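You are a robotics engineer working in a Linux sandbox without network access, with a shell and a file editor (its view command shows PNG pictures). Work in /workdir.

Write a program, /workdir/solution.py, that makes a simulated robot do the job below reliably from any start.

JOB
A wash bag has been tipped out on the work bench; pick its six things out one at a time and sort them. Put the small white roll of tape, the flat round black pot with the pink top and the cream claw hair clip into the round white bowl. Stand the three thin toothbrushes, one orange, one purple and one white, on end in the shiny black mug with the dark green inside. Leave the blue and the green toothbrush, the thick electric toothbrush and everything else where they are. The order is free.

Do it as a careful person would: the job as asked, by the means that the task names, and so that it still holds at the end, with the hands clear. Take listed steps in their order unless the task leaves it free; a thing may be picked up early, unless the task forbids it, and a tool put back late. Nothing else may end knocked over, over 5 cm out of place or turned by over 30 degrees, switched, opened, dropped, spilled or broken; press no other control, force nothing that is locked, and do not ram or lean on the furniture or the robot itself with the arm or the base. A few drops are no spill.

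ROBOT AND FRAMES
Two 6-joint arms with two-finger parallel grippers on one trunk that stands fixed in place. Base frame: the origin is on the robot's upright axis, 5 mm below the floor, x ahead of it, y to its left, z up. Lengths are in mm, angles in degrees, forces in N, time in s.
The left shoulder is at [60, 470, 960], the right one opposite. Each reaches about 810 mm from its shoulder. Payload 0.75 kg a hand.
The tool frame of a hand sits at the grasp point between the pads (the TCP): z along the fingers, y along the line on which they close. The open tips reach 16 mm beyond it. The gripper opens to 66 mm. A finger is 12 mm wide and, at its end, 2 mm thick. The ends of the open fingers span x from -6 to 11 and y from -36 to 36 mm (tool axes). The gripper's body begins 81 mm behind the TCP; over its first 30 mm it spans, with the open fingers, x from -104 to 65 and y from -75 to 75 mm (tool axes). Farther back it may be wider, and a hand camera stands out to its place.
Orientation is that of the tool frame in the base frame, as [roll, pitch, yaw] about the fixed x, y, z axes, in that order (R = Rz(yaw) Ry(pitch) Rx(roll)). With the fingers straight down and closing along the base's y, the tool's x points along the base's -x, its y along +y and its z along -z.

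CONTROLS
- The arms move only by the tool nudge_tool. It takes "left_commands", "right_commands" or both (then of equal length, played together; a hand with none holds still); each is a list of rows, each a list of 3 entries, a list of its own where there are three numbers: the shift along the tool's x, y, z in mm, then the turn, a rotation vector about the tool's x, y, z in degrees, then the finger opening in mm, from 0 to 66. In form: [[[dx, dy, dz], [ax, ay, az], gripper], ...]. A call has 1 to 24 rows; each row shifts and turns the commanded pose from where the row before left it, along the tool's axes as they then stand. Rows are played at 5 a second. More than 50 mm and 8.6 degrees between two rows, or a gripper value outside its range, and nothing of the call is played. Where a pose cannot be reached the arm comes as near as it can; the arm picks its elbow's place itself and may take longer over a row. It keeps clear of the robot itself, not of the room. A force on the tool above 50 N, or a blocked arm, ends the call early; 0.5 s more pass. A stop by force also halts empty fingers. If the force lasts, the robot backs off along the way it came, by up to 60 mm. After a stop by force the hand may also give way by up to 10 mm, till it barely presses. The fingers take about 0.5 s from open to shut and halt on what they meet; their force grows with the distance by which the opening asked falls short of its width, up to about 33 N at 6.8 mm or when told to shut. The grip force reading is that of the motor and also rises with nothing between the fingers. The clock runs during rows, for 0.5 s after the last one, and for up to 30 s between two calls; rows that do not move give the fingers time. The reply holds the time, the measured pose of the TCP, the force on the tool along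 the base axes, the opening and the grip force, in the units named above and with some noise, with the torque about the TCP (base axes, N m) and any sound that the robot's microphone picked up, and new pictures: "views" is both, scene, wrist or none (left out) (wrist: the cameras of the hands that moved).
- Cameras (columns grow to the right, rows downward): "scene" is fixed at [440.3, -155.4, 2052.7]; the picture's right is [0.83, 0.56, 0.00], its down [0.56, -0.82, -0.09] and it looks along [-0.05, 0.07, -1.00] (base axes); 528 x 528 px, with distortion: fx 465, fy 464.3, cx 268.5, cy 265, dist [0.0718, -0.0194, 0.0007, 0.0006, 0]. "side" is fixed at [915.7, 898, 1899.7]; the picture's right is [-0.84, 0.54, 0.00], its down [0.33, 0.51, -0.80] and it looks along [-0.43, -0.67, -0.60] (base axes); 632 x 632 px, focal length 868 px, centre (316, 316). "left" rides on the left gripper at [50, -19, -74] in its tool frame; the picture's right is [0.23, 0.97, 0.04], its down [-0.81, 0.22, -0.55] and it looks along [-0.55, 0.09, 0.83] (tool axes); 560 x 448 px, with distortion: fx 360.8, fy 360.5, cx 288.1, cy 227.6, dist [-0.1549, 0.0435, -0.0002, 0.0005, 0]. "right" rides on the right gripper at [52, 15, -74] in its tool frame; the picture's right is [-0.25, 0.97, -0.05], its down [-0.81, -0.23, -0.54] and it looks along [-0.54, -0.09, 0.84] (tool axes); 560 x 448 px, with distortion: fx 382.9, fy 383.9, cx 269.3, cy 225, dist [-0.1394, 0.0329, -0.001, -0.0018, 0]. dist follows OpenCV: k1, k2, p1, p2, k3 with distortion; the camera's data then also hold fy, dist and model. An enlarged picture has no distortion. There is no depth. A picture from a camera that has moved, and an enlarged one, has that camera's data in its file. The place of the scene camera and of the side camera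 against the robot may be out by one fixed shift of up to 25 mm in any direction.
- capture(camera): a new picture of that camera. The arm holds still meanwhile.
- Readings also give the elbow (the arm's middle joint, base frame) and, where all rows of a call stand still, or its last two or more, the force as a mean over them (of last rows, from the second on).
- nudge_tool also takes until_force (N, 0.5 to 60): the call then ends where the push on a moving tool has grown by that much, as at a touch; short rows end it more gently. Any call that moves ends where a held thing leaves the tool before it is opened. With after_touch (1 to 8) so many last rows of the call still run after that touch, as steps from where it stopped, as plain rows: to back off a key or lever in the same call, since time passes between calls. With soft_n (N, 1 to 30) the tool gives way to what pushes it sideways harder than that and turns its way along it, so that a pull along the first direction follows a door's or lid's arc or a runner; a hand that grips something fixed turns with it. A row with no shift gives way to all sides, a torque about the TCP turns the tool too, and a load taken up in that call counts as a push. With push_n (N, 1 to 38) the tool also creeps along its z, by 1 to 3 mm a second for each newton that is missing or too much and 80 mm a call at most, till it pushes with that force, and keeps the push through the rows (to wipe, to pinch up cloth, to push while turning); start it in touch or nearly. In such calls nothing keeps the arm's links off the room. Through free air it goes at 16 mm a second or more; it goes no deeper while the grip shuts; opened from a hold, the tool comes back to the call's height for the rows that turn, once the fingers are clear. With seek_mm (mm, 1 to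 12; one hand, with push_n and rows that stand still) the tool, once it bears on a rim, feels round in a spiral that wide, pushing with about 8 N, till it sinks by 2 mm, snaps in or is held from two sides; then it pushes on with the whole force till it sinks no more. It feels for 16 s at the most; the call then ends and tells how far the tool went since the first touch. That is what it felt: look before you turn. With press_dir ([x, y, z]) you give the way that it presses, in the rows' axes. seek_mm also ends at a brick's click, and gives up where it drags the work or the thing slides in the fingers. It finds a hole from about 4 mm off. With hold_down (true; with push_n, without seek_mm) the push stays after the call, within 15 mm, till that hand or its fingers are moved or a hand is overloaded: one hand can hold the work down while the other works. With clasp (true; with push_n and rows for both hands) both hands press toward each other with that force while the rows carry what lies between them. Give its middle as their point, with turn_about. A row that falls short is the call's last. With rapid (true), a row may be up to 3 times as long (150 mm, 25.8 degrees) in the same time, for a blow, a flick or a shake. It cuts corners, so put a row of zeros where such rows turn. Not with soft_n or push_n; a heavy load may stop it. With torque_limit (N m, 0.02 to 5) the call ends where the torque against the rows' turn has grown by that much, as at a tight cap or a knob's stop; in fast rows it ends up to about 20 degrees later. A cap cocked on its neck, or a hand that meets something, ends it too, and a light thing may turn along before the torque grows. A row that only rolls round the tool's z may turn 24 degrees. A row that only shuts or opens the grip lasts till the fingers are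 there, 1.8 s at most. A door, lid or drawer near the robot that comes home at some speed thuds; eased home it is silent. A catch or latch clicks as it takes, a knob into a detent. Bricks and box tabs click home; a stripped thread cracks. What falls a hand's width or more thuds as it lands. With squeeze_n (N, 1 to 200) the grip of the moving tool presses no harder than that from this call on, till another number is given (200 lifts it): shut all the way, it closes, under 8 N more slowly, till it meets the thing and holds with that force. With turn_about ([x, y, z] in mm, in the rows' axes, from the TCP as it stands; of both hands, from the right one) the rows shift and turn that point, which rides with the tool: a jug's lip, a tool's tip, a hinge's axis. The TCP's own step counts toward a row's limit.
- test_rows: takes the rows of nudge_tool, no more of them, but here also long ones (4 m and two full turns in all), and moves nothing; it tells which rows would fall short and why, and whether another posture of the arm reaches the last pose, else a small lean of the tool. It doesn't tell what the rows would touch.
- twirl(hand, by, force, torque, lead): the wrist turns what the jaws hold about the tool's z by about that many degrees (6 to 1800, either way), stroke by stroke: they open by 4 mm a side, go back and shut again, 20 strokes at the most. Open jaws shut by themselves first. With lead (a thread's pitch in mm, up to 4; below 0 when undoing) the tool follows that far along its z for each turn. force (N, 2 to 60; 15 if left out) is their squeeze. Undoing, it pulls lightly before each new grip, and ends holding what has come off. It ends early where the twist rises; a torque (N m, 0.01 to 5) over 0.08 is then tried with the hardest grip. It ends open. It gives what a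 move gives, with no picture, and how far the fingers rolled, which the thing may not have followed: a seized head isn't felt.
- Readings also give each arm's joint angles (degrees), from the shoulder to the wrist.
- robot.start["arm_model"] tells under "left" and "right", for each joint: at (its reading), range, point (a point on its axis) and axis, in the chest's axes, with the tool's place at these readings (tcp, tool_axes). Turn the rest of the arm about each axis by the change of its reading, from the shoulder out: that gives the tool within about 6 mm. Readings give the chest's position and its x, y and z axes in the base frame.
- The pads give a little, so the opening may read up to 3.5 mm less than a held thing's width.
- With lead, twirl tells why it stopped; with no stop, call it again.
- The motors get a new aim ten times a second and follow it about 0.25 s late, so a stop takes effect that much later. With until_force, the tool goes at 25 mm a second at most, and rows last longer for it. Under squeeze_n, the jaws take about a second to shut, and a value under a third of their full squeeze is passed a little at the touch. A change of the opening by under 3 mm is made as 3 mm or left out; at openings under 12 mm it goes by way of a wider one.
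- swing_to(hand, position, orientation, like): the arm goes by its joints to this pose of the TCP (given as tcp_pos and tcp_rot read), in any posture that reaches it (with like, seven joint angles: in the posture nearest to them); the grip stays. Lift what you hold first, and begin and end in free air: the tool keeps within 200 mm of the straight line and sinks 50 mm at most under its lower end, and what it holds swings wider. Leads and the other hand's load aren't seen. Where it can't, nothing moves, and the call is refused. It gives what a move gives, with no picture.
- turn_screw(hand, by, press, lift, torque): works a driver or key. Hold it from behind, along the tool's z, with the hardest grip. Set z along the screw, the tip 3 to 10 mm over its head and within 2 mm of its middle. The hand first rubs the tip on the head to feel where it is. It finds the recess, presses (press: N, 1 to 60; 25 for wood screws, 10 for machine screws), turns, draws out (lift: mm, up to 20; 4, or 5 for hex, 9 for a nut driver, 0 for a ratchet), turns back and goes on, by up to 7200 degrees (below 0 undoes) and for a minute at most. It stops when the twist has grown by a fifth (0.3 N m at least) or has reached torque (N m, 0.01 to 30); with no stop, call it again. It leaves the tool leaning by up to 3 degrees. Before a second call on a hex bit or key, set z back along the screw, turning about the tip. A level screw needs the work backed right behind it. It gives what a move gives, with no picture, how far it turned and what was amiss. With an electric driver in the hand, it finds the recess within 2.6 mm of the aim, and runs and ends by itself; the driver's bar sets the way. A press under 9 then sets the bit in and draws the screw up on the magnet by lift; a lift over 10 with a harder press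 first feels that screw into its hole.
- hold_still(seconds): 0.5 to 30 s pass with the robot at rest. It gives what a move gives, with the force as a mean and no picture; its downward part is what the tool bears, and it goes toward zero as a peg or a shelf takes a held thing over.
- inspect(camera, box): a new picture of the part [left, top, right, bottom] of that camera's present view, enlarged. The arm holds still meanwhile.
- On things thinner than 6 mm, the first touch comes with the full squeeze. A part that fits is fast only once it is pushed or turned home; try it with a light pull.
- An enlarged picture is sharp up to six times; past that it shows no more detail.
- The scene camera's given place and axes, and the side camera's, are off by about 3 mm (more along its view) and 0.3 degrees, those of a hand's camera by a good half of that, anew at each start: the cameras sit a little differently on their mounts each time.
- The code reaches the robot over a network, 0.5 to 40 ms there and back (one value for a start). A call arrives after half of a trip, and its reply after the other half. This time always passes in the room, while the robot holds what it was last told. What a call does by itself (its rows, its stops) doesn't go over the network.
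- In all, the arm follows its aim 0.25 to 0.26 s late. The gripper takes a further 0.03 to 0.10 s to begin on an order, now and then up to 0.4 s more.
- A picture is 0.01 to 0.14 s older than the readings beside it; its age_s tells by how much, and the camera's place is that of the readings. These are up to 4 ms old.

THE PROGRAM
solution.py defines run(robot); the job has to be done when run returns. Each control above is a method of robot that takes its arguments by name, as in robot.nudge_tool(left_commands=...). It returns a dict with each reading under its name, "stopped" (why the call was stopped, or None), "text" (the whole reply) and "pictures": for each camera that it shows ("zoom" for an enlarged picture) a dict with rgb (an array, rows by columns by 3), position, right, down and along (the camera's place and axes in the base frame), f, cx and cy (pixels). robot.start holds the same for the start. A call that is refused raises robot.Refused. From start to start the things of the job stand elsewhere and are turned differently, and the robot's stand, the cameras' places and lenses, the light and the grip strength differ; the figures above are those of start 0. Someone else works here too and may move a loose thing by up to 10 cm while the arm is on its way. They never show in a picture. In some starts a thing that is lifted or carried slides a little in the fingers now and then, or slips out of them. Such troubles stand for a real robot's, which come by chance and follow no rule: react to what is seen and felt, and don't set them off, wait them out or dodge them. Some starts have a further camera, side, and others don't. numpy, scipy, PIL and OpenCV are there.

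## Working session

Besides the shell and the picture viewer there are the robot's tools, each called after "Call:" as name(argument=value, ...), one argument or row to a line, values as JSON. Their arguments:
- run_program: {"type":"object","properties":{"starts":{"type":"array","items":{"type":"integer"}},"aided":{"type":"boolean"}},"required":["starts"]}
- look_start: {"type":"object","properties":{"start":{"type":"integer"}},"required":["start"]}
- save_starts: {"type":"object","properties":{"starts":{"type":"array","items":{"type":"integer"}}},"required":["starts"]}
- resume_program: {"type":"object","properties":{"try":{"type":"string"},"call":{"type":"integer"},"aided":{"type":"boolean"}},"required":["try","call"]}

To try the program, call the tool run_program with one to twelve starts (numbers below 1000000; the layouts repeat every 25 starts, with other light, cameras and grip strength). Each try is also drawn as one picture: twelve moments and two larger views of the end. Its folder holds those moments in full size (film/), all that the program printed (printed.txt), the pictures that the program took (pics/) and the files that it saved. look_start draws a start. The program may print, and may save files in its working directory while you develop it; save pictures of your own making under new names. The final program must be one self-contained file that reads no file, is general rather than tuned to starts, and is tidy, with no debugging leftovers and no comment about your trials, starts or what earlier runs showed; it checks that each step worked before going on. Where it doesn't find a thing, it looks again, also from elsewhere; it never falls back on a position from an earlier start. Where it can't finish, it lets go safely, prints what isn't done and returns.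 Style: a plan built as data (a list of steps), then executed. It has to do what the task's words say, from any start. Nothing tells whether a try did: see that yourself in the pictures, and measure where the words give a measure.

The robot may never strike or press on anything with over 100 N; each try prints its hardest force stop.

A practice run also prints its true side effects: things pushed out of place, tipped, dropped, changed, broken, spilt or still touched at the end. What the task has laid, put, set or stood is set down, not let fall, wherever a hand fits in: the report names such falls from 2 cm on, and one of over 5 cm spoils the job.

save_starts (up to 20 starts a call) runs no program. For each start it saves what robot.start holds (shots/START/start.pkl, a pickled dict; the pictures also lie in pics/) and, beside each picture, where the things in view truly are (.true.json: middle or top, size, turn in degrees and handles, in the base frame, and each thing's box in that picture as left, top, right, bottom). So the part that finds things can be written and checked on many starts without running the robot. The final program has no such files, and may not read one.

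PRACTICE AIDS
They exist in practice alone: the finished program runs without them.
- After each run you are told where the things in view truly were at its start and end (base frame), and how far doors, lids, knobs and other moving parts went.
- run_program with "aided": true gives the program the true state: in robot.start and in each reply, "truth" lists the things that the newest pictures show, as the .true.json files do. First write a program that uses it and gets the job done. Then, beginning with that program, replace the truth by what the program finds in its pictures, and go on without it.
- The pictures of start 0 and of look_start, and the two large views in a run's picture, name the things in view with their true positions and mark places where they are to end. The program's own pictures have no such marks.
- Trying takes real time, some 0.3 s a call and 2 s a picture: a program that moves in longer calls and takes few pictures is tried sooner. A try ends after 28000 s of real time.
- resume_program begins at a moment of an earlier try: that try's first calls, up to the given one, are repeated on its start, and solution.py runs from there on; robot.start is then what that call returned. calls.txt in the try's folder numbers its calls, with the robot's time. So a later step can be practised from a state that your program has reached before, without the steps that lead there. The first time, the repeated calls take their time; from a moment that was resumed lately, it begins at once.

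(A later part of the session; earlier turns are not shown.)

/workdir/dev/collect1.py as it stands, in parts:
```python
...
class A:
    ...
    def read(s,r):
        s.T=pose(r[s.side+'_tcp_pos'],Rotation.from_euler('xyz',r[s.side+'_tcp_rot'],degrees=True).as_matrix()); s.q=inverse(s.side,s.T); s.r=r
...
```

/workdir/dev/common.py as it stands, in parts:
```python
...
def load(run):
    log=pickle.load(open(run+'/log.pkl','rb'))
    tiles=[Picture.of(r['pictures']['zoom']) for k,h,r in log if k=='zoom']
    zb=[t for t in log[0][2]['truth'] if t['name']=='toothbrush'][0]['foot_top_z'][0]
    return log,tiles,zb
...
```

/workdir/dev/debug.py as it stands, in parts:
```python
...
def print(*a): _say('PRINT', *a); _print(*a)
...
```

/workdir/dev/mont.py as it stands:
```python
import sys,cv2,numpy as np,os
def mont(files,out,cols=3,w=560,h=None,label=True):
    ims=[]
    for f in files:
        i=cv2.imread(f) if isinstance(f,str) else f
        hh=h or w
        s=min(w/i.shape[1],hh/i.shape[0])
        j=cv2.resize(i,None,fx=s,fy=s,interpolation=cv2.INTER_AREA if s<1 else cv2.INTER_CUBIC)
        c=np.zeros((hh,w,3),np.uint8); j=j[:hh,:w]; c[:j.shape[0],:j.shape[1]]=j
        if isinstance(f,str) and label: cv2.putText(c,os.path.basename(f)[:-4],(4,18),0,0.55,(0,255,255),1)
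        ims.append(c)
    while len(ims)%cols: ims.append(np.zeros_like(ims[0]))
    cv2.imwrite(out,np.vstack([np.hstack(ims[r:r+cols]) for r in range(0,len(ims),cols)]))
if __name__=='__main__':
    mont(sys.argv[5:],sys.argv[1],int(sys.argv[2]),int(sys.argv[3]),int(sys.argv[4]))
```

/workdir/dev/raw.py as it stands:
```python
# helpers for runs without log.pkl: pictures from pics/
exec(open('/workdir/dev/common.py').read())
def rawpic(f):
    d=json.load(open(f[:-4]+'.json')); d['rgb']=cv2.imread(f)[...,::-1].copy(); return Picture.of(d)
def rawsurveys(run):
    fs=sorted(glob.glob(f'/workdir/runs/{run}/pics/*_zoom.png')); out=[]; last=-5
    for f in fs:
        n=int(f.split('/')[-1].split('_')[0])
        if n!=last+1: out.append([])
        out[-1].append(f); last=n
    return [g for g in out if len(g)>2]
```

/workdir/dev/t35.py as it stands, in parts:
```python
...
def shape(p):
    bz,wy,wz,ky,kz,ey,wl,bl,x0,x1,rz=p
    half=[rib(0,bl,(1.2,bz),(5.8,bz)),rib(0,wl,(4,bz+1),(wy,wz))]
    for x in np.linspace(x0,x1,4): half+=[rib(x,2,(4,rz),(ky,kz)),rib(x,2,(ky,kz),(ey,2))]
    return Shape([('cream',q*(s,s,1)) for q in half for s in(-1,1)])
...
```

View /tmp/b621.png

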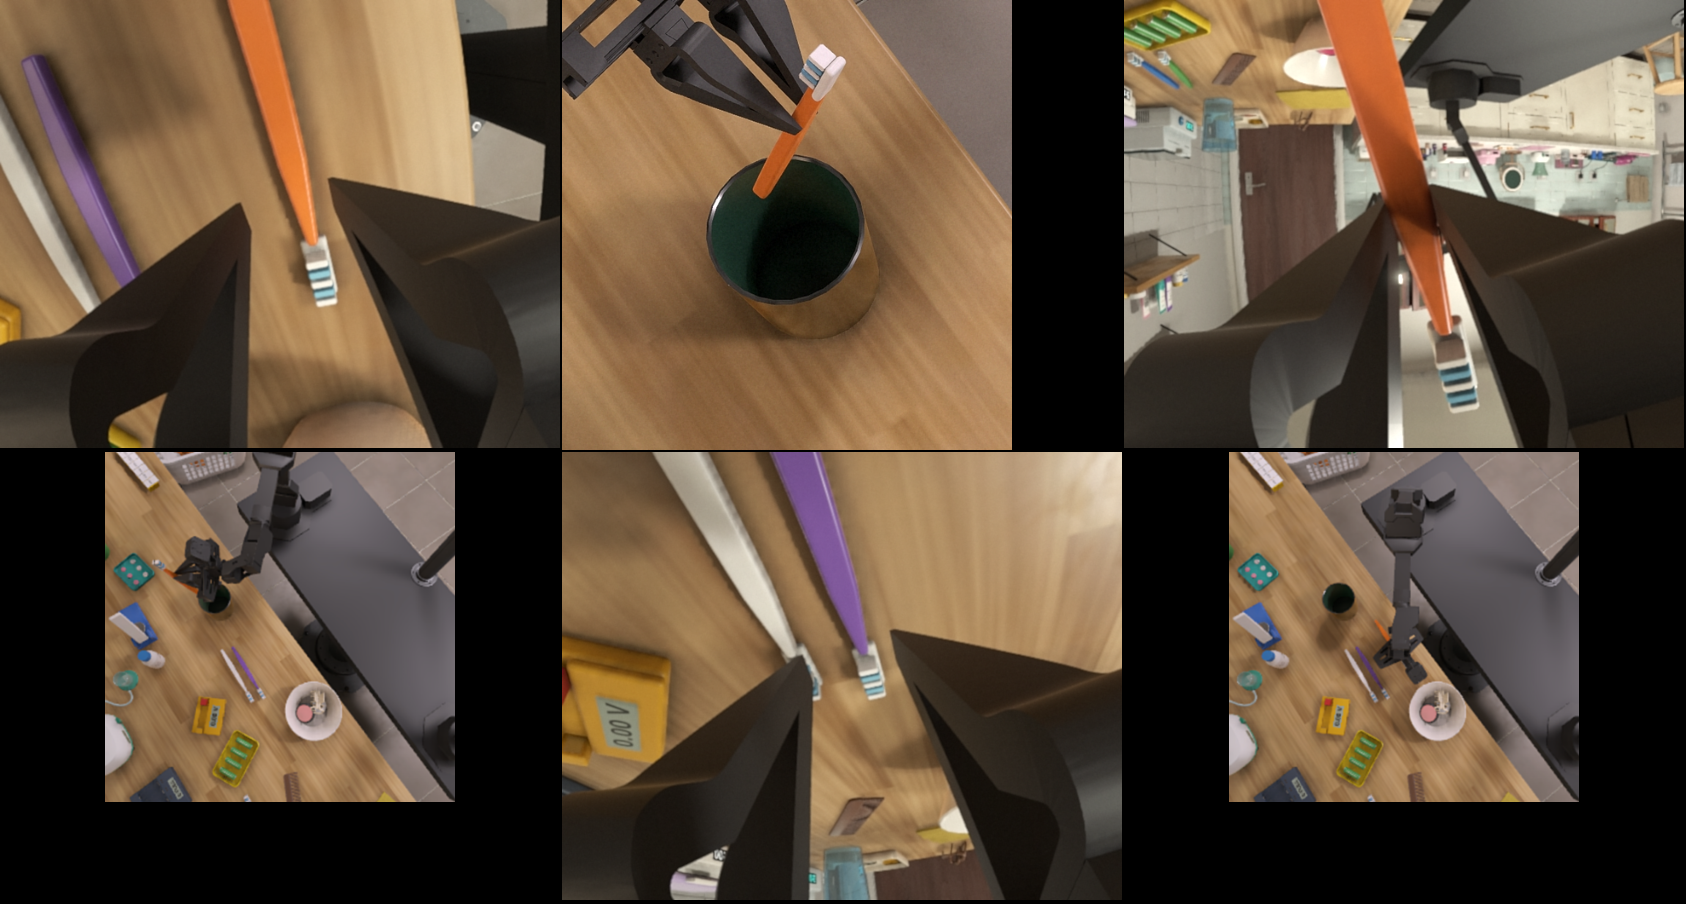

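```bash
cd /workdir && python - <<'E'
import cv2,numpy as np
r='/workdir/runs/031_start621/'
ims=[cv2.imread(r+f) for f in ['pics/143_right.png','pics/154_zoom.png','pics/155_right.png','film/06_155s.png','film/07_194s.png','film/08_230s.png']]
print([i.shape for i in ims])
for k in (3,4,5):
    h,w=ims[k].shape[:2]; x0=(w-h)//2
    ims[k]=ims[k][int(h*.15):int(h*.6),x0:x0+int(h*.56)]
def fit(i):
    s=min(560/i.shape[1],450/i.shape[0]); i=cv2.resize(i,None,fx=s,fy=s,interpolation=cv2.INTER_CUBIC)
    return np.pad(i,((0,452-i.shape[0]),(0,562-i.shape[1]),(0,0)))
ims=[fit(i) for i in ims]
cv2.imwrite('/tmp/b621.png',np.vstack([np.hstack(ims[:3]),np.hstack(ims[3:])]))
E
cat dev/build.sh; cat dev/debug*.py | head -150
```

```text
[(448, 560, 3), (528, 528, 3), (448, 560, 3), (400, 640, 3), (400, 640, 3), (400, 640, 3)]
#!/bin/sh
# build.sh [debug]
cd /workdir; cat dev/p[0-9]_*.py > solution.py
if [ "$1" = debug ]; then cat dev/debug.py >> solution.py; fi
python3 -m py_compile solution.py && wc -l solution.py; rm -rf __pycache__


# ---- DEBUG (dev builds only)
import pickle as _pk, time as _tm, traceback as _tb
np.set_printoptions(suppress=True, precision=1, linewidth=220)
_LOG = []; _TXT = []; _CLK = [0, 0]
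def _say(*a): _TXT.append('[%d %.0fs] ' % (_CLK[1], _CLK[0]) + ' '.join(str(x) for x in a))
def _wrap(owner, name, after):
    get = (lambda: owner[name]) if isinstance(owner, dict) else (lambda: getattr(owner, name))
    try: f = get()
    except (KeyError, AttributeError): return
    def g(*a, **k):
        t = _tm.process_time(); r = f(*a, **k)
        try: after(r, _tm.process_time() - t, *a, **k)
        except Exception: _say('hook failed', name, _tb.format_exc()[-300:])
        return r
    owner.__setitem__(name, g) if isinstance(owner, dict) else setattr(owner, name, g)
def _slim(r):
    r = dict(r)
    r['pictures'] = {k: {**p, 'rgb': cv2.imencode('.png', np.ascontiguousarray(p['rgb']))[1]} for k, p in (r.get('pictures') or {}).items()}
    return r
class _Spy:
    def __init__(s, robot): s._r = robot; s.start = robot.start; s.Refused = robot.Refused; _LOG.append(('start', {}, _slim(robot.start)))
    def __getattr__(s, name):
        def f(**k):
            r = getattr(s._r, name)(**k); _CLK[0] = r.get('clock', _CLK[0]); _CLK[1] += 1
            _LOG.append((name, k, _slim(r)))
            if r.get('stopped'): _say('STOPPED', r['stopped'])
            for l in r['text'].splitlines():
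                if 'sound' in l.lower() or 'heard' in l.lower(): _say('SOUND', l[:200])
            return r
        return f
def _yaw(t): return round(float(np.degrees(np.arctan2(t.frame[1, 0], t.frame[0, 0]))))
_G = globals()
_wrap(Arm, 'sight', lambda r, t, s, m, j, **k: _say('sight', s.side, r, '%.2f' % m[0], difference(m[1] @ np.linalg.inv(s.mount), s.tool_at(j)) * np.r_[1, 1, 1, [57.3] * 3]))
_wrap(Job, 'get_bearings', lambda r, t, s: _say('bearings %.1fs level %.1f' % (t, s.bench.view.level), [(len(a.sightings), a.errors) for a in s.arms]))
def _tdump(x): return (x.name, [sh is x.shape for sh in SHAPES[x.name]].index(True), x.frame, x.scale)
def _upd(r, t, s, *a):
    _say('view %.1fs' % t, ' '.join('%s%s%s%s/%d' % (x.name[:4], '*' * (x.name in s.stored), '~' * _tdump(x)[1], (x.place - s.view.level * Z).round().astype(int).tolist(), _yaw(x)) for x in s.things()).replace(', ', ','))
    _LOG[-1][2]['things'] = [_tdump(x) for x in s.things()]; _LOG[-1][2]['level'] = s.view.level
_wrap(Bench, 'update', _upd)
_wrap(_G, 'new_area', lambda r, t, v, c: _say('  new_area', c[0].name, r))
_wrap(_G, 'choose_move', lambda m, t, th, *a: m and _say('MOVE', th.name, m.arm.side, 'final' if m.container else 'relay', 'cost %.1f %.1fs' % (m.cost, t), 'grasp', (m.grasp @ pose(PAD))[:3, 3], m.grasp[:3, 2].round(2).tolist(), 'open %.0f' % m.opening, 'q', m.arm.joints_for(th.frame @ m.approach).round(), m.arm.joints_for(m.goal @ m.grasp).round(), 'goal', m.goal[:3, 3].round()))
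_wrap(Arm, 'creep', lambda r, t, s, tool, above=0, tolerance=0, point=PAD, **k: _say('  creep', round(above), 'miss', s.miss(tool, point) + above * Z, 'turn', np.degrees(difference(tool, s.tool)[3:])))
_wrap(Arm, 'set_grip', lambda r, t, s, o, **k: _say('  grip', round(o), '->', s.opening))
_wrap(Edges, 'snapped', lambda r, t, s, th, *a: _say('  snapped', th.name, r.place - th.place, '%.2f vis %.2f' % s.support(r), 'was %.2f' % s.support(th)[0]))
_JOB = []
_wrap(Job, '__init__', lambda r, t, s, *a: _JOB.append(s))
def _snap(r, t, s):
    l = _JOB[0].carrying
    _LOG[-1][2]['state'] = dict(side=s.side, tool=s.tool, mount=s.mount, load=l and (_tdump(l.thing), l.grasp))
_wrap(Arm, 'snapshot', _snap)
_PEEK = False
def _peek(r, t, s, w, *a, **k):
    if _PEEK and _JOB[0].carrying and len(w) == 3: s.snapshot()
_wrap(Arm, 'follow', _peek)
_wrap(Arm, 'set_grip', lambda r, t, s, o, **k: _PEEK and k and s.snapshot())
_print = print
def print(*a): _say('PRINT', *a); _print(*a)
_run = run
def run(robot):
    try: _run(_Spy(robot))
    except Exception: _say(_tb.format_exc()); raise
    finally:
        import resource; _say('cpu %.0f' % _tm.process_time(), 'rss', resource.getrusage(0).ru_maxrss // 1024)
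        open('debug.txt', 'w').write('\n'.join(_TXT) + '\n'); _pk.dump(_LOG, open('log.pkl', 'wb'))
```

View /tmp/b621.png

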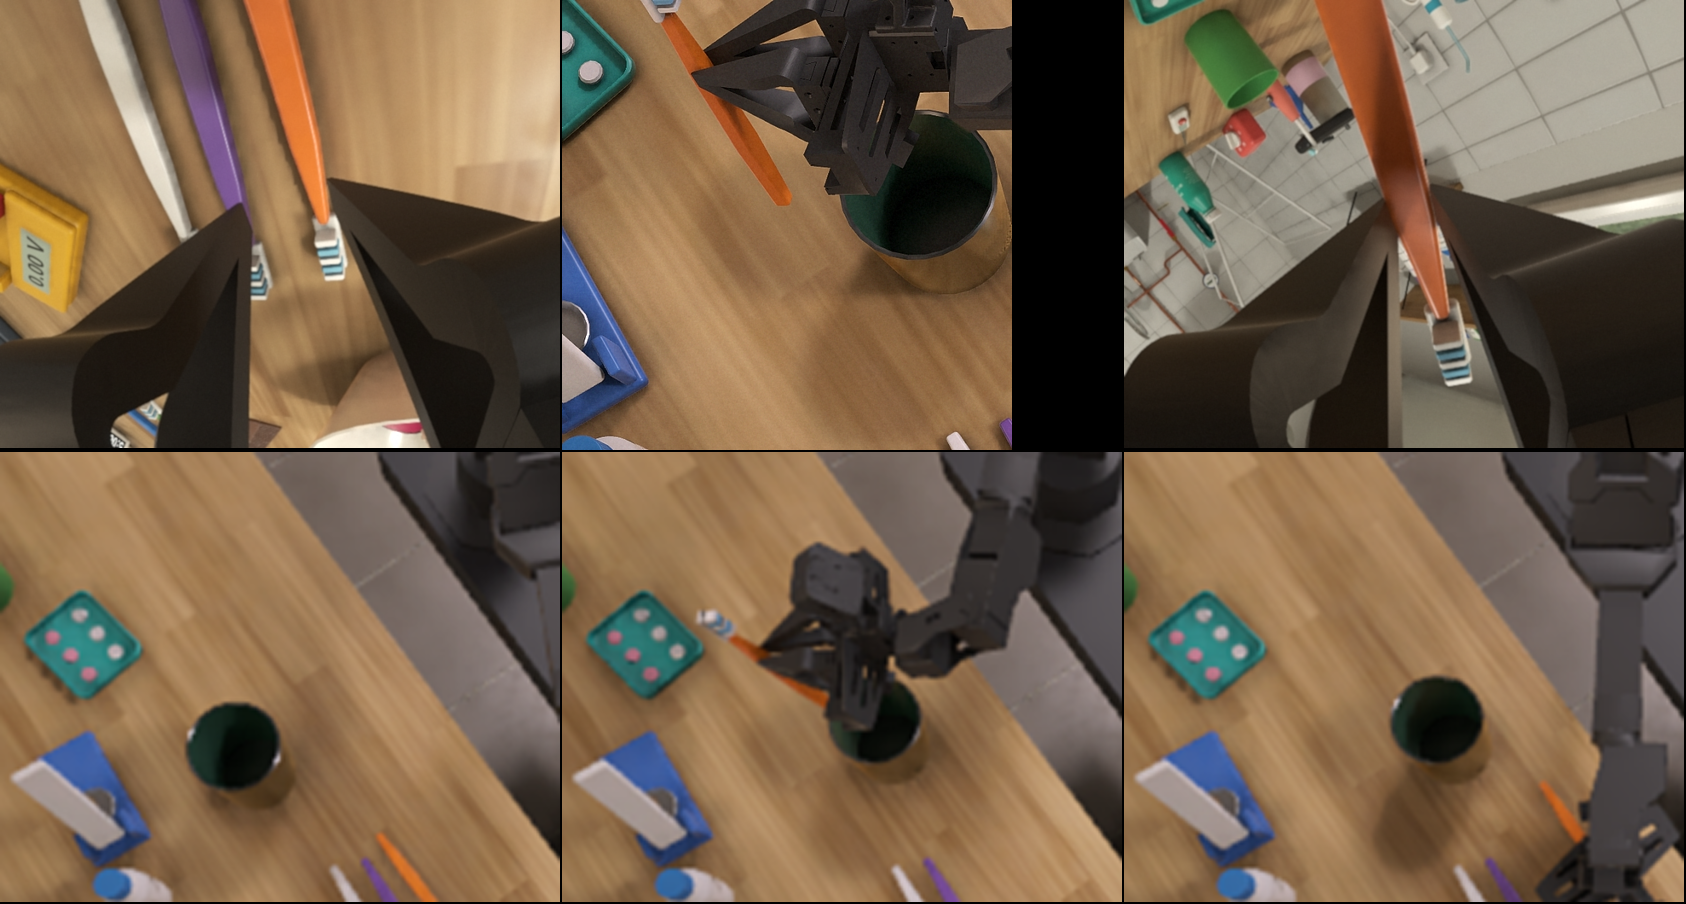

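```bash
cd /workdir && cat dev/common.py | head -60; cat > /tmp/m.py <<'E'
exec(open('/workdir/dev/raw.py').read())
import pickle
for f in sorted(glob.glob('/workdir/runs/*/log.pkl')):
    run=f.split('/')[-2]
    p=open(f'/workdir/runs/{run}/printed.txt').read()
    if 'mug is no longer' not in p and 'bowl is no longer' not in p: continue
    L=pickle.load(open(f,'rb'))
    for nm in ('tooth mug','washing bowl'):
        last=None
        for i,(n,k,r) in enumerate(L):
            tr=r.get('truth')
            if not tr: continue
            ts=tr if isinstance(tr,list) else sum(tr.values(),[])
            for t in ts:
                if t.get('name')==nm:
                    m=np.array(t['middle']); tn=t.get('turn', t.get('turned'))
                    if last is not None and np.linalg.norm(m-last[0])>12: print(run,nm,last[2],'->',i,last[0],m,round(np.linalg.norm(m-last[0])),last[1],tn)
                    last=(m,tn,i); break
E
OMP_NUM_THREADS=1 python /tmp/m.py
```

```text
import sys,pickle,glob,time,json
sys.path.insert(0,'/workdir/dev')
from mont import mont
for _f in sorted(glob.glob('/workdir/dev/p[0-9]_*.py')): exec(compile(open(_f).read(),_f,'exec'))
np.set_printoptions(suppress=True,precision=1,linewidth=200)
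RUNS=[f'/workdir/runs/006_start{r}' for r in (1,2,6,13,16,20,24,36)]
def load(run):
    log=pickle.load(open(run+'/log.pkl','rb'))
    tiles=[Picture.of(r['pictures']['zoom']) for k,h,r in log if k=='zoom']
    zb=[t for t in log[0][2]['truth'] if t['name']=='toothbrush'][0]['foot_top_z'][0]
    return log,tiles,zb
def bgr(v): return np.clip(np.exp(v.logs)-8,0,255).astype(np.uint8)[...,::-1].copy()
def rpose(r,h): return pose(r[h+'_tcp_pos'],Rotation.from_euler('xyz',r[h+'_tcp_rot'],degrees=True).as_matrix())
def loadlog(run):
    log=pickle.load(open(f'/workdir/runs/{run}/log.pkl','rb'))
    for n,k,r in log:
        for p in r['pictures'].values(): p['rgb']=cv2.imdecode(p['rgb'],1)
    return log
import re
def surveys(log):
    out=[];cur=[]
    for i,(n,k,r) in enumerate(log+[('x',0,0)]):
        if n=='inspect': cur.append(r)
        else:
            if len(cur)>2: out.append((i,cur))
            cur=[]
    return out
def truths(replies):
    out={}
    for r in replies:
        for t in r.get('truth') or []: out[(t['name'],tuple(t.get('centre',())))]=t
    return list(out.values())Traceback (most recent call last):
  File "/tmp/m.py", line 16, in <module>
    m=np.array(t['middle']); tn=t.get('turn', t.get('turned'))
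               ~^^^^^^^^^^
KeyError: 'middle'
```

```bash
cd /workdir && sed -i "s/t\['middle'\]); tn=t.get('turn', t.get('turned'))/t['centre']); tn=[v for kk,v in t.items() if 'turn' in kk or 'yaw' in kk]/" /tmp/m.py && OMP_NUM_THREADS=1 python /tmp/m.py
```

```text
010_start12 tooth mug 113 -> 114 [ 537. -179.  955.] [ 459. -176.  955.] 78 [89.0] [90.0]
010_start12 tooth mug 196 -> 197 [ 459. -176.  955.] [ 438. -164.  955.] 24 [90.0] [96.0]
010_start12 tooth mug 226 -> 227 [ 442. -153.  955.] [ 437. -139.  955.] 15 [87.0] [86.0]
010_start20 washing bowl 109 -> 110 [422.  58. 850.] [413.  49. 850.] 13 [-6.0] [-6.0]
010_start21 washing bowl 128 -> 129 [382. 160. 927.] [374. 148. 927.] 14 [-82.0] [-83.0]
016_start223 washing bowl 226 -> 577 [446. 116. 939.] [432. 133. 939.] 22 [-51.0] [-49.0]
```

```bash
cd /workdir && sed -i "/mug is no longer' not in p/d; s/>12:/>30:/" /tmp/m.py && OMP_NUM_THREADS=1 python /tmp/m.py; grep -H "no longer" runs/020*/printed.txt runs/027*/printed.txt; sed -n 108,120p runs/010_start12/calls.txt; grep -n "^\[11[0-9] \|^\[10[5-9] " runs/010_start12/debug.txt | cut -c1-250
```

```text
010_start12 tooth mug 113 -> 114 [ 537. -179.  955.] [ 459. -176.  955.] 78 [89.0] [90.0]
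016_start214 tooth mug 390 -> 391 [553. -86. 957.] [585. -48. 957.] 50 [92.0] [99.0]
016_start214 washing bowl 340 -> 341 [425. 363. 939.] [439. 421. 939.] 60 [105.0] [101.0]
016_start218 tooth mug 277 -> 278 [ 535. -392.  949.] [ 549. -453.  960.] 64 [110.0] [150.0]
016_start218 tooth mug 279 -> 280 [ 549. -450.  960.] [ 570. -476.  946.] 36 [150.0] [-177.0]
017_start219 tooth mug 299 -> 300 [ 444. -400.  898.] [ 407. -485.  881.] 94 [-7.0] [-49.0]
runs/020_start403/printed.txt:the tape is no longer where it was
runs/020_start406/printed.txt:the mug is no longer where it was
runs/020_start407/printed.txt:the mug is no longer where it was
runs/027_start500/printed.txt:the tape is no longer where it was
runs/027_start509/printed.txt:the clip is no longer where it was
runs/027_start513/printed.txt:the mug is no longer where it was
runs/027_start514/printed.txt:the pot is no longer where it was
108 162.5 s inspect
109 162.6 s inspect
110 162.6 s inspect
111 162.7 s inspect
112 162.7 s inspect
113 162.8 s inspect
114 174.0 s nudge_tool
115 174.8 s nudge_tool
116 176.3 s nudge_tool
117 177.0 s nudge_tool
118 177.8 s nudge_tool
119 178.5 s nudge_tool
120 179.2 s nudge_tool
53:[113 162s] view 0.9s bowl[423,263,0]/-15 mug[523,-186,0]/0 oran[371,97,0]/-60 purp[483,24,0]/96 whit[516,27,0]/97 clip[407,-50,0]/77 tape*[449,263,4]/0 pot*[439,262,58]/1
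54:[113 162s] MOVE orange toothbrush right final cost 3.3 4.0s grasp [33.1  0.   9.8] [-0.45, 0.15, -0.88] open 23 q [ 50.  51.  40.  24.  71. 109.] [30. 15. 87.  3. 29.  4.] goal [ 554. -175. 1008.]
55:[115 175s] sight right True 0.87 [ 2.1  1.3 -2.   0.1  0.2 -0. ]
56:[115 175s]   snapped orange toothbrush [-0.1 -0.6  0. ] 0.97 vis 0.64 was 0.95
57:[119 178s]   creep 14 miss [ 0.6 -0.5  3.9] turn [0.  0.5 0.4]
```

```bash
cd /workdir && sh dev/build.sh debug
```

```text
1617 solution.py
```

Call:
run_program(
  starts=[621,618],
  aided=true,
)

```text
start 621: the program ran to its end; ended at 320 s after 244 calls; force stops 0; side effects: none; picture: runs/032_start621/film.png
truly, at the start (base frame, mm): tape roll middle [466.0, -37.0, 912.0], turned 92.0 degrees; washing bowl middle [383.0, 155.0, 927.0], turned -82.0 degrees; gel pot middle [333.0, -34.0, 904.0], turned 19.0 degrees; hair clip middle [366.0, -210.0, 915.0], turned 146.0 degrees; toothbrush middle [513.0, -64.0, 902.0], turned 88.0 degrees; tooth mug middle [521.0, -298.0, 946.0], turned 80.0 degrees; toothbrush middle [479.0, -52.0, 902.0], turned 88.0 degrees; toothbrush middle [443.0, -66.0, 902.0], turned 94.0 degrees; cleaning cloth middle [403.0, 538.0, 897.0], its own corners [[502.0, 474.0, 897.0], [469.0, 632.0, 897.0], [310.0, 602.0, 897.0], [343.0, 443.0, 898.0]], 100% lying open; fifth hair clip jaw middle [377.0, -199.0, 915.0], turned to -0.0 degrees (shut 0.0, open 45.0); folded glasses middle [443.0, 723.0, 915.0], turned -98.0 degrees; comb middle [575.0, 339.0, 896.0], turned -116.0 degrees; water jug middle [653.0, 559.0, 957.0], turned 85.0 degrees; scarf ring middle [596.0, 671.0, 902.0], turned 92.0 degrees; battery drawer middle [473.0, 572.0, 757.0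], slid to 0.0 (shut 0.0, open 340.0)
truly, at the end (base frame, mm): tape roll middle [403.0, 164.0, 907.0], turned 151.0 degrees; washing bowl middle [380.0, 160.0, 927.0], turned -81.0 degrees; gel pot middle [402.0, 151.0, 925.0], turned 36.0 degrees; hair clip middle [349.0, 164.0, 916.0], turned 81.0 degrees; toothbrush middle [549.0, -295.0, 983.0], turned 50.0 degrees; tooth mug middle [521.0, -297.0, 946.0], turned 80.0 degrees; toothbrush middle [509.0, -272.0, 977.0], turned 90.0 degrees; toothbrush middle [534.0, -273.0, 979.0], turned 100.0 degrees; cleaning cloth middle [403.0, 538.0, 897.0], its own corners [[502.0, 474.0, 897.0], [469.0, 632.0, 897.0], [310.0, 602.0, 897.0], [343.0, 443.0, 898.0]], 100% lying open; second monday morning lid middle [393.0, -782.0, 916.0], turned to -0.0 degrees (shut 0.0, open 115.0); second tuesday morning lid middle [396.0, -811.0, 916.0], turned to -0.0 degrees (shut 0.0, open 115.0); second wednesday morning lid middle [398.0, -839.0, 916.0], turned to -0.0 degrees (shut 0.0, open 115.0); tablet middle [579.0, -510.0, 901.0], turned -79.0 degrees; tablet middle [585.0, -540.0, 901.0], turned -79.0 degrees; second thursday morning lid middle [401.0, -868.0, 916.0], turned to -0.0 degrees (shut 0.0, open 115.0); tablet middle [591.0, -571.0, 901.0], turned -79.0 degrees
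truly, parts that move: fifth hair clip jaw turns from 0 (shut) to 45 (open) degrees: -0 at the start, -0 to 45 on the way, -0 at the end; battery drawer slides from 0 (shut) to 340 (open) mm: 0 at the start, 0 to 0 on the way, 0 at the end; second monday morning lid turns from 0 (shut) to 115 (open) degrees: -0 at the start, -0 to -0 on the way, -0 at the end; second tuesday morning lid turns from 0 (shut) to 115 (open) degrees: -0 at the start, -0 to -0 on the way, -0 at the end; second wednesday morning lid turns from 0 (shut) to 115 (open) degrees: -0 at the start, -0 to -0 on the way, -0 at the end; second thursday morning lid turns from 0 (shut) to 115 (open) degrees: -0 at the start, -0 to -0 on the way, -0 at the end; battery tester slider slides from 0 (shut) to 14 (open) mm: -0 at the start, -0 to -0 on the way, -0 at the end; pill crusher lever turns from -75 (shut) to 0 (open) degrees: -75 at the start, -75 to -75 on the way, -75 at the end
stopped in row 6 (right hand): the held thing left the tool; the commanded pose is now the measured one

start 618: the program ran to its end; ended at 342 s after 260 calls; force stops 0; side effects: gel pot was dropped, not set down; gel pot was let fall 8 cm into its place; picture: runs/032_start618/film.png
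truly, at the start (base frame, mm): tape roll middle [454.0, -17.0, 911.0], turned 96.0 degrees; washing bowl middle [434.0, 210.0, 923.0], turned -53.0 degrees; gel pot middle [342.0, -6.0, 902.0], turned -141.0 degrees; hair clip middle [338.0, -159.0, 913.0], turned -122.0 degrees; toothbrush middle [528.0, -86.0, 901.0], turned -69.0 degrees; tooth mug middle [542.0, -391.0, 946.0], turned 110.0 degrees; toothbrush middle [468.0, -49.0, 901.0], turned 98.0 degrees; toothbrush middle [431.0, -47.0, 901.0], turned 93.0 degrees; fifth hair clip jaw middle [327.0, -150.0, 912.0], turned to -0.0 degrees (shut 0.0, open 45.0); cleaning cloth middle [346.0, 557.0, 897.0], its own corners [[450.0, 500.0, 897.0], [404.0, 657.0, 897.0], [245.0, 613.0, 896.0], [292.0, 456.0, 897.0]], 100% lying open; saline bottle cap middle [624.0, -156.0, 1005.0], turned -118.0 degrees; water jug middle [577.0, 528.0, 956.0], turned 102.0 degrees; folded glasses middle [371.0, 747.0, 915.0], turned -94.0 degrees; saline bottle middle [624.0, -156.0, 952.0], turned -118.0 degrees; comb middle [564.0, 340.0, 896.0], turned -75.0 degrees; scarf ring middle [529.0, 714.0, 902.0], turned 96.0 degrees
truly, at the end (base frame, mm): tape roll middle [444.0, 195.0, 906.0], turned -145.0 degrees; washing bowl middle [434.0, 213.0, 923.0], turned -54.0 degrees; gel pot middle [425.0, 231.0, 915.0], turned 146.0 degrees; hair clip middle [403.0, 187.0, 929.0], turned 128.0 degrees; toothbrush middle [525.0, -410.0, 983.0], turned -91.0 degrees; tooth mug middle [542.0, -391.0, 946.0], turned 110.0 degrees; toothbrush middle [544.0, -416.0, 982.0], turned -53.0 degrees; toothbrush middle [560.0, -404.0, 980.0], turned -61.0 degrees; cleaning cloth middle [346.0, 557.0, 897.0], its own corners [[450.0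, 500.0, 897.0], [404.0, 657.0, 897.0], [245.0, 613.0, 896.0], [292.0, 456.0, 897.0]], 100% lying open; folded glasses middle [371.0, 747.0, 915.0], turned -94.0 degrees; second monday morning lid middle [444.0, -783.0, 915.0], turned to -0.0 degrees (shut 0.0, open 115.0); water jug middle [577.0, 528.0, 956.0], turned 102.0 degrees; second tuesday morning lid middle [449.0, -810.0, 915.0], turned to -0.0 degrees (shut 0.0, open 115.0); scarf ring middle [529.0, 714.0, 902.0], turned 96.0 degrees; second wednesday morning lid middle [454.0, -837.0, 915.0], turned to -0.0 degrees (shut 0.0, open 115.0); morning pill organiser middle [461.0, -864.0, 903.0], turned -80.0 degrees
truly, parts that move: fifth hair clip jaw turns from 0 (shut) to 45 (open) degrees: -0 at the start, -0 to -0 on the way, -0 at the end; battery tester slider slides from 0 (shut) to 15 (open) mm: -0 at the start, -0 to -0 on the way, -0 at the end; second monday morning lid turns from 0 (shut) to 115 (open) degrees: -0 at the start, -0 to -0 on the way, -0 at the end; second tuesday morning lid turns from 0 (shut) to 115 (open) degrees: -0 at the start, -0 to -0 on the way, -0 at the end; second wednesday morning lid turns from 0 (shut) to 115 (open) degrees: -0 at the start, -0 to -0 on the way, -0 at the end; second thursday morning lid turns from 0 (shut) to 115 (open) degrees: -0 at the start, -0 to -0 on the way, -0 at the end; pill crusher lever turns from -75 (shut) to 0 (open) degrees: -75 at the start, -75 to -75 on the way, -75 at the end; dental drawer slides from 0 (shut) to 345 (open) mm: 0 at the start, 0 to 0 on the way, 0 at the end
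stopped in row 9 (left hand): the held thing left the tool; the commanded pose is now the measured one
the mug is no longer where it was
```

```bash
cd /workdir; grep -v "creep\|sight" runs/032_start618/debug.txt | cut -c1-230 | head -60; cat > solution.py <<'E'
def run(robot):
    r = robot.capture(camera='scene')
    print([(t['centre'], t.get('turn_deg', t.get('turn'))) for t in r['truth'] if t['name'] == 'tooth mug'], r['right_tcp_pos'], r['right_tcp_rot'], r['right_elbow'])
E
```

```text
[29 42s] view 3.3s bowl[440,197,0]/6 mug[551,-407,0]/8 pot[349,-19,0]/1 tape[461,-30,9]/0 oran[439,-60,0]/93 purp[476,-62,0]/98 whit[535,-97,0]/-69 clip[341,-169,0]/59
[29 42s] bearings 14.8s level 906.8 [(4, array([ -0.6,  -0. ,  -0.1,   3.4,  -0.2,  -1.4,   1.9, -19.5,  13. ])), (4, array([ -0.1,   0.1,  -0. ,   1. ,  -0.7,   3.7,   5.9, -15.5,  15.5]))]
[29 42s] MOVE tape left final cost 4.0 2.4s grasp [0.  0.  9.3] [0.13, -0.22, -0.97] open 58 q [-48.  49.  41.  -8.  74.  13.] [ -32.   26.   79.   -9.   82. -119.] goal [427. 184. 919.]
[31 58s]   snapped tape [ 0.8 -1.6  0. ] 0.98 vis 0.76 was 0.71
[34 61s]   grip 0 -> 42.6
[39 70s]   snapped bowl [-1.   0.2  0. ] 0.87 vis 0.74 was 0.84
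[45 76s]   grip 58 -> 58.5
[56 82s]   new_area bowl 2638
[56 82s] view 0.5s bowl[440,197,0]/6 mug[551,-407,0]/8 pot[349,-19,0]/1 oran[439,-60,0]/93 purp[476,-62,0]/98 whit[535,-97,0]/-69 clip[341,-169,0]/59 tape*[428,185,4]/0
[56 82s] MOVE pot left final cost 2.8 1.3s grasp [0.  0.  6.8] [0.0, 0.0, -1.0] open 66 q [ -58.   44.   51.   -3.   86. -117.] [-33.  22.  84.  -3.  75. -92.] goal [440. 197. 929.]
[58 90s]   snapped pot [0.2 0.2 0. ] 0.97 vis 0.93 was 0.96
[63 95s]   grip 0 -> 51.3
[65 100s] STOPPED stopped in row 9 (left hand): the held thing left the tool; the commanded pose is now the measured one
[65 100s] PRINT stopped in row 9 (left hand): the held thing left the tool; the commanded pose is now the measured one
[66 101s]   grip 0 -> 0.0
[76 104s]   new_area bowl 6399
[76 104s] view 0.5s bowl[440,200,0]/4 mug[551,-407,0]/8 oran[439,-60,0]/93 purp[476,-62,0]/98 whit[535,-97,0]/-69 clip[341,-169,0]/58 tape*[427,188,4]/0 pot*[440,200,21]/0
[76 104s] MOVE clip right relay cost 7.0 1.5s grasp [-6.8  0.  32.2] [0.0, 0.0, -1.0] open 55 q [ 49.  14.  95.  -1.  71. -13.] [  54.   36.   60.   -1.   85. -100.] goal [370. -60. 908.]
[78 112s]   snapped clip [0.1 0.4 0. ] 0.88 vis 0.92 was 0.87
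[82 118s]   grip 0 -> 24.3
[89 128s]   grip 55 -> 55.1
[100 136s] view 0.4s bowl[440,200,0]/4 mug[551,-407,0]/9 oran[439,-60,0]/93 purp[476,-62,0]/98 whit[535,-97,0]/-69 clip[372,-43,0]/165 tape*[427,188,4]/0 pot*[440,200,21]/0
[100 136s] MOVE clip left final cost 3.8 1.0s grasp [-6.8  0.  32.1] [-0.31, 0.0, -0.95] open 55 q [-62.  41.  53.  10.  74. 132.] [-38.  31.  63.   3. 103.  23.] goal [425. 185. 945.]
[103 146s]   snapped clip [-1.4 -0.8  0. ] 0.92 vis 0.92 was 0.71
[111 155s]   grip 0 -> 24.3
[115 163s]   snapped bowl [-0.3 -1.2  0. ] 0.82 vis 0.66 was 0.76
[122 170s]   grip 55 -> 55.5
[133 176s]   new_area bowl 2707
[133 176s] view 0.6s bowl[440,200,0]/4 mug[551,-407,0]/9 oran[439,-60,0]/93 purp[476,-62,0]/98 whit[535,-97,0]/-69 tape*[427,188,4]/0 pot*[440,200,21]/0 clip*[424,185,39]/0
[133 176s] MOVE orange toothbrush right final cost 3.5 1.8s grasp [33.3  0.   8.1] [-0.0, -0.17, -0.98] open 23 q [ 54.  49.  43.  -9.  83. 137.] [ 29.  32.  75. -70.  93. -78.] goal [ 566. -434. 1003.]
[135 186s]   snapped orange toothbrush [-0.7 -2.5  0. ] 0.96 vis 0.83 was 0.79
[141 192s]   grip 0 -> 11.0
[146 204s]   snapped mug [1.  2.8 0. ] 0.95 vis 0.37 was 0.73
[153 211s]   grip 23 -> 23.9
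[164 218s]   new_area mug 3661
[164 218s] view 2.1s bowl[440,200,0]/4 mug[551,-407,0]/10 purp[476,-62,0]/98 whit[535,-97,0]/-69 tape*[427,188,4]/0 pot*[440,200,21]/0 clip*[424,185,39]/0 oran*[564,-433,79]/-64
[164 218s] MOVE purple toothbrush right final cost 4.7 2.1s grasp [33.4  0.   9.1] [0.16, -0.17, -0.97] open 23 q [ 48.  48.  44.  -1.  75. -54.] [ 33.  43.  69. -89. 103. 102.] goal [ 580. -401. 1009.]
[166 229s]   snapped purple toothbrush [-0.6 -0.9  0. ] 0.92 vis 0.33 was 0.81
[170 233s]   grip 0 -> 11.0
[175 244s]   snapped mug [-1.8 -0.9  0. ] 0.70 vis 0.05 was 0.58
[182 249s]   snapped mug [ 0.7 -1.2  0. ] 0.57 vis 1.33 was 0.54
[182 249s] PRINT the mug is no longer where it was
[183 250s]   grip 0 -> 10.6
[190 265s]   grip 23 -> 23.6
[201 271s] view 1.3s bowl[440,200,0]/4 mug[551,-407,0]/10 purp[444,-217,0]/60 whit[535,-97,0]/-69 tape*[427,188,4]/0 pot*[440,200,21]/0 clip*[424,185,39]/0 oran*[564,-433,79]/-64
[201 271s] MOVE purple toothbrush right final cost 1.9 0.6s grasp [20.8  0.   7.4] [-0.31, 0.0, -0.95] open 25 q [ 39.  43.  55.  -7. 100. -24.] [ 28.  31.  72. -59. 100. 107.] goal [ 538. -436. 1008.]
[203 279s]   snapped purple toothbrush [-1.1  0.2  0. ] 0.96 vis 0.51 was 0.81
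[208 284s]   grip 0 -> 11.4
[213 293s]   snapped mug [-0.7  0.2  0. ] 0.98 vis 0.47 was 0.95
[220 300s]   grip 25 -> 25.5
[231 306s]   new_area mug 4531
[231 306s] view 2.9s bowl[440,200,0]/4 mug[551,-407,0]/10 whit[535,-97,0]/-69 tape*[427,188,4]/0 pot*[440,200,21]/0 clip*[424,185,39]/0 oran*[574,-426,80]/-56 purp*[556,-436,80]/-64
[231 306s] MOVE white toothbrush right final cost 8.2 1.6s grasp [20.8  0.   9.2] [-0.16, 0.17, -0.97] open 25 q [ 36.  47.  46.   5.  76. -81.] [ 28.  36.  64. -55. 108. -66.] goal [ 529. -427. 1002.]
[233 317s]   snapped white toothbrush [-0.9  0.2  0. ] 0.97 vis 0.30 was 0.84
[238 322s]   grip 0 -> 11.8
[242 328s]   snapped mug [-0.2  0.6  0. ] 0.94 vis 0.39 was 0.93
[249 335s]   grip 25 -> 25.8
[260 342s]   new_area mug 2774
[260 342s] view 3.8s bowl[440,200,0]/4 mug[550,-407,0]/11 tape*[427,188,4]/0 pot*[440,200,21]/0 clip*[424,185,39]/0 oran*[577,-437,92]/-72 purp*[560,-442,86]/-48 whit*[535,-435,81]/-88
[260 342s] cpu 52 rss 432
```

Call:
resume_program(
  try="031_start621",
  call=120,
  aided=true,
)

```text
start 621: the program crashed; ended at 181 s after 1 calls; force stops 0; side effects: none; picture: runs/033_start621/film.png
truly, at the start (base frame, mm): tape roll middle [466.0, -37.0, 912.0], turned 92.0 degrees; washing bowl middle [383.0, 155.0, 927.0], turned -82.0 degrees; gel pot middle [333.0, -34.0, 904.0], turned 19.0 degrees; hair clip middle [366.0, -210.0, 915.0], turned 146.0 degrees; toothbrush middle [513.0, -64.0, 902.0], turned 88.0 degrees; tooth mug middle [521.0, -298.0, 946.0], turned 80.0 degrees; toothbrush middle [479.0, -52.0, 902.0], turned 88.0 degrees; toothbrush middle [443.0, -66.0, 902.0], turned 94.0 degrees; cleaning cloth middle [403.0, 538.0, 897.0], its own corners [[502.0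, 474.0, 897.0], [469.0, 632.0, 897.0], [310.0, 602.0, 897.0], [343.0, 443.0, 898.0]], 100% lying open; fifth hair clip jaw middle [377.0, -199.0, 915.0], turned to -0.0 degrees (shut 0.0, open 45.0); folded glasses middle [443.0, 723.0, 915.0], turned -98.0 degrees; comb middle [575.0, 339.0, 896.0], turned -116.0 degrees; water jug middle [653.0, 559.0, 957.0], turned 85.0 degrees; scarf ring middle [596.0, 671.0, 902.0], turned 92.0 degrees; battery drawer middle [473.0, 572.0, 757.0], slid to 0.0 (shut 0.0, open 340.0)
truly, at the end (base frame, mm): tape roll middle [358.0, 153.0, 907.0], turned -57.0 degrees; washing bowl middle [383.0, 154.0, 927.0], turned -82.0 degrees; gel pot middle [404.0, 147.0, 916.0], turned 49.0 degrees; hair clip middle [351.0, 143.0, 938.0], turned 53.0 degrees; toothbrush middle [513.0, -64.0, 902.0], turned 88.0 degrees; tooth mug middle [436.0, -249.0, 946.0], turned 80.0 degrees; toothbrush middle [479.0, -52.0, 902.0], turned 88.0 degrees; toothbrush middle [443.0, -66.0, 902.0], turned 94.0 degrees; fifth hair clip jaw middle [361.0, 132.0, 939.0], turned to -0.0 degrees (shut 0.0, open 45.0); battery tester slider middle [632.0, -48.0, 924.0], slid to -0.0 (shut 0.0, open 14.0); battery tester middle [642.0, -9.0, 909.0], turned -132.0 degrees; rechargeable battery middle [600.0, 114.0, 905.0], turned -63.0 degrees; dental drawer middle [487.0, 80.0, 757.0], slid to 0.0 (shut 0.0, open 340.0); rechargeable battery middle [627.0, 128.0, 905.0], turned -63.0 degrees; battery tray middle [640.0, 135.0, 902.0], turned -63.0 degrees; rechargeable battery middle [654.0, 142.0, 905.0], turned -63.0 degrees
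truly, parts that move: fifth hair clip jaw turns from 0 (shut) to 45 (open) degrees: -0 at the start, -0 to 45 on the way, -0 at the end; battery drawer slides from 0 (shut) to 340 (open) mm: 0 at the start, 0 to 0 on the way, 0 at the end; second monday morning lid turns from 0 (shut) to 115 (open) degrees: -0 at the start, -0 to -0 on the way, -0 at the end; second tuesday morning lid turns from 0 (shut) to 115 (open) degrees: -0 at the start, -0 to -0 on the way, -0 at the end; second wednesday morning lid turns from 0 (shut) to 115 (open) degrees: -0 at the start, -0 to -0 on the way, -0 at the end; second thursday morning lid turns from 0 (shut) to 115 (open) degrees: -0 at the start, -0 to -0 on the way, -0 at the end; battery tester slider slides from 0 (shut) to 14 (open) mm: -0 at the start, -0 to -0 on the way, -0 at the end; pill crusher lever turns from -75 (shut) to 0 (open) degrees: -75 at the start, -75 to -75 on the way, -75 at the end
Traceback (most recent call last):
  File "solution.py", line 3, in run
    print([(t['centre'], t.get('turn_deg', t.get('turn'))) for t in r['truth'] if t['name'] == 'tooth mug'], r['right_tcp_pos'], r['right_tcp_rot'], r['right_elbow'])
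                                                                                                             ~^^^^^^^^^^^^^^^^^
KeyError: 'right_tcp_pos'
```

```bash
cd /workdir; cat > solution.py <<'E'
def run(robot):
    r = robot.hold_still(seconds=0.5)
    c = robot.capture(camera='scene')
    print([t['centre'] for t in c['truth'] if t['name'] == 'tooth mug'], r['right_tcp_pos'], r['right_tcp_rot'], r['right_elbow'])
E
```

```text
(no output)
```

Call:
resume_program(
  try="031_start621",
  call=128,
  aided=true,
)

```text
start 621: the program ran to its end; ended at 190 s after 2 calls; force stops 0; side effects: toothbrush is still touched; picture: runs/034_start621/film.png
truly, at the start (base frame, mm): tape roll middle [466.0, -37.0, 912.0], turned 92.0 degrees; washing bowl middle [383.0, 155.0, 927.0], turned -82.0 degrees; gel pot middle [333.0, -34.0, 904.0], turned 19.0 degrees; hair clip middle [366.0, -210.0, 915.0], turned 146.0 degrees; toothbrush middle [513.0, -64.0, 902.0], turned 88.0 degrees; tooth mug middle [521.0, -298.0, 946.0], turned 80.0 degrees; toothbrush middle [479.0, -52.0, 902.0], turned 88.0 degrees; toothbrush middle [443.0, -66.0, 902.0], turned 94.0 degrees; cleaning cloth middle [403.0, 538.0, 897.0], its own corners [[502.0, 474.0, 897.0], [469.0, 632.0, 897.0], [310.0, 602.0, 897.0], [343.0, 443.0, 898.0]], 100% lying open; fifth hair clip jaw middle [377.0, -199.0, 915.0], turned to -0.0 degrees (shut 0.0, open 45.0); folded glasses middle [443.0, 723.0, 915.0], turned -98.0 degrees; comb middle [575.0, 339.0, 896.0], turned -116.0 degrees; water jug middle [653.0, 559.0, 957.0], turned 85.0 degrees; scarf ring middle [596.0, 671.0, 902.0], turned 92.0 degrees; battery drawer middle [473.0, 572.0, 757.0], slid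 to 0.0 (shut 0.0, open 340.0)
truly, at the end (base frame, mm): tape roll middle [358.0, 153.0, 907.0], turned -57.0 degrees; washing bowl middle [383.0, 154.0, 927.0], turned -82.0 degrees; gel pot middle [404.0, 147.0, 916.0], turned 49.0 degrees; hair clip middle [351.0, 143.0, 938.0], turned 53.0 degrees; toothbrush middle [513.0, -64.0, 902.0], turned 88.0 degrees; tooth mug middle [436.0, -249.0, 946.0], turned 80.0 degrees; toothbrush middle [479.0, -52.0, 902.0], turned 88.0 degrees; toothbrush middle [443.0, -65.0, 954.0], turned 94.0 degrees; fifth hair clip jaw middle [361.0, 132.0, 939.0], turned to -0.0 degrees (shut 0.0, open 45.0); battery tester slider middle [632.0, -48.0, 924.0], slid to -0.0 (shut 0.0, open 14.0); battery tester middle [642.0, -9.0, 909.0], turned -132.0 degrees; rechargeable battery middle [600.0, 114.0, 905.0], turned -63.0 degrees; dental drawer middle [487.0, 80.0, 757.0], slid to 0.0 (shut 0.0, open 340.0); rechargeable battery middle [627.0, 128.0, 905.0], turned -63.0 degrees; battery tray middle [640.0, 135.0, 902.0], turned -63.0 degrees; rechargeable battery middle [654.0, 142.0, 905.0], turned -63.0 degrees
truly, parts that move: fifth hair clip jaw turns from 0 (shut) to 45 (open) degrees: -0 at the start, -0 to -0 on the way, -0 at the end; battery drawer slides from 0 (shut) to 340 (open) mm: 0 at the start, 0 to 0 on the way, 0 at the end; battery tester slider slides from 0 (shut) to 14 (open) mm: -0 at the start, -0 to -0 on the way, -0 at the end; dental drawer slides from 0 (shut) to 340 (open) mm: 0 at the start, 0 to 0 on the way, 0 at the end
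[[436.0, -249.0, 946.0]] [441.9, -48.2, 965.4] [-167.0, -0.6, -81.5] [208.1, -286.1, 1154.0]
```

Call:
resume_program(
  try="031_start621",
  call=129,
  aided=true,
)

```text
start 621: the program ran to its end; ended at 195 s after 2 calls; force stops 0; side effects: toothbrush is still touched; picture: runs/035_start621/film.png
truly, at the start (base frame, mm): tape roll middle [466.0, -37.0, 912.0], turned 92.0 degrees; washing bowl middle [383.0, 155.0, 927.0], turned -82.0 degrees; gel pot middle [333.0, -34.0, 904.0], turned 19.0 degrees; hair clip middle [366.0, -210.0, 915.0], turned 146.0 degrees; toothbrush middle [513.0, -64.0, 902.0], turned 88.0 degrees; tooth mug middle [521.0, -298.0, 946.0], turned 80.0 degrees; toothbrush middle [479.0, -52.0, 902.0], turned 88.0 degrees; toothbrush middle [443.0, -66.0, 902.0], turned 94.0 degrees; cleaning cloth middle [403.0, 538.0, 897.0], its own corners [[502.0, 474.0, 897.0], [469.0, 632.0, 897.0], [310.0, 602.0, 897.0], [343.0, 443.0, 898.0]], 100% lying open; fifth hair clip jaw middle [377.0, -199.0, 915.0], turned to -0.0 degrees (shut 0.0, open 45.0); folded glasses middle [443.0, 723.0, 915.0], turned -98.0 degrees; comb middle [575.0, 339.0, 896.0], turned -116.0 degrees; water jug middle [653.0, 559.0, 957.0], turned 85.0 degrees; scarf ring middle [596.0, 671.0, 902.0], turned 92.0 degrees; battery drawer middle [473.0, 572.0, 757.0], slid to 0.0 (shut 0.0, open 340.0)
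truly, at the end (base frame, mm): tape roll middle [358.0, 153.0, 907.0], turned -57.0 degrees; washing bowl middle [383.0, 154.0, 927.0], turned -82.0 degrees; gel pot middle [404.0, 147.0, 916.0], turned 49.0 degrees; hair clip middle [351.0, 143.0, 938.0], turned 53.0 degrees; toothbrush middle [513.0, -64.0, 902.0], turned 88.0 degrees; tooth mug middle [438.0, -274.0, 946.0], turned 88.0 degrees; toothbrush middle [479.0, -52.0, 902.0], turned 88.0 degrees; toothbrush middle [486.0, -310.0, 1144.0], turned -49.0 degrees; pill crusher lever middle [685.0, -333.0, 993.0], turned to -75.0 degrees (shut -75.0, open 0.0); saline bottle cap middle [690.0, -240.0, 1003.0], turned -56.0 degrees; cleaning cloth middle [403.0, 538.0, 897.0], its own corners [[502.0, 474.0, 897.0], [469.0, 632.0, 897.0], [310.0, 602.0, 897.0], [343.0, 443.0, 898.0]], 100% lying open; saline bottle middle [690.0, -240.0, 951.0], turned -56.0 degrees; pill crusher middle [684.0, -373.0, 916.0], turned -2.0 degrees; folded glasses middle [443.0, 723.0, 915.0], turned -98.0 degrees; tablet middle [579.0, -510.0, 901.0], turned -79.0 degrees; tablet middle [617.0, -503.0, 901.0], turned -79.0 degrees
truly, parts that move: fifth hair clip jaw turns from 0 (shut) to 45 (open) degrees: -0 at the start, -0 to -0 on the way, -0 at the end; battery drawer slides from 0 (shut) to 340 (open) mm: 0 at the start, 0 to 0 on the way, 0 at the end; battery tester slider slides from 0 (shut) to 14 (open) mm: -0 at the start, -0 to -0 on the way, -0 at the end; dental drawer slides from 0 (shut) to 340 (open) mm: 0 at the start, 0 to 0 on the way, 0 at the end; pill crusher lever turns from -75 (shut) to 0 (open) degrees: -75 at the start, -75 to -75 on the way, -75 at the end
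[[438.0, -274.0, 946.0]] [485.3, -309.6, 1174.9] [-179.1, 71.5, 144.3] [122.1, -408.1, 1253.0]
```

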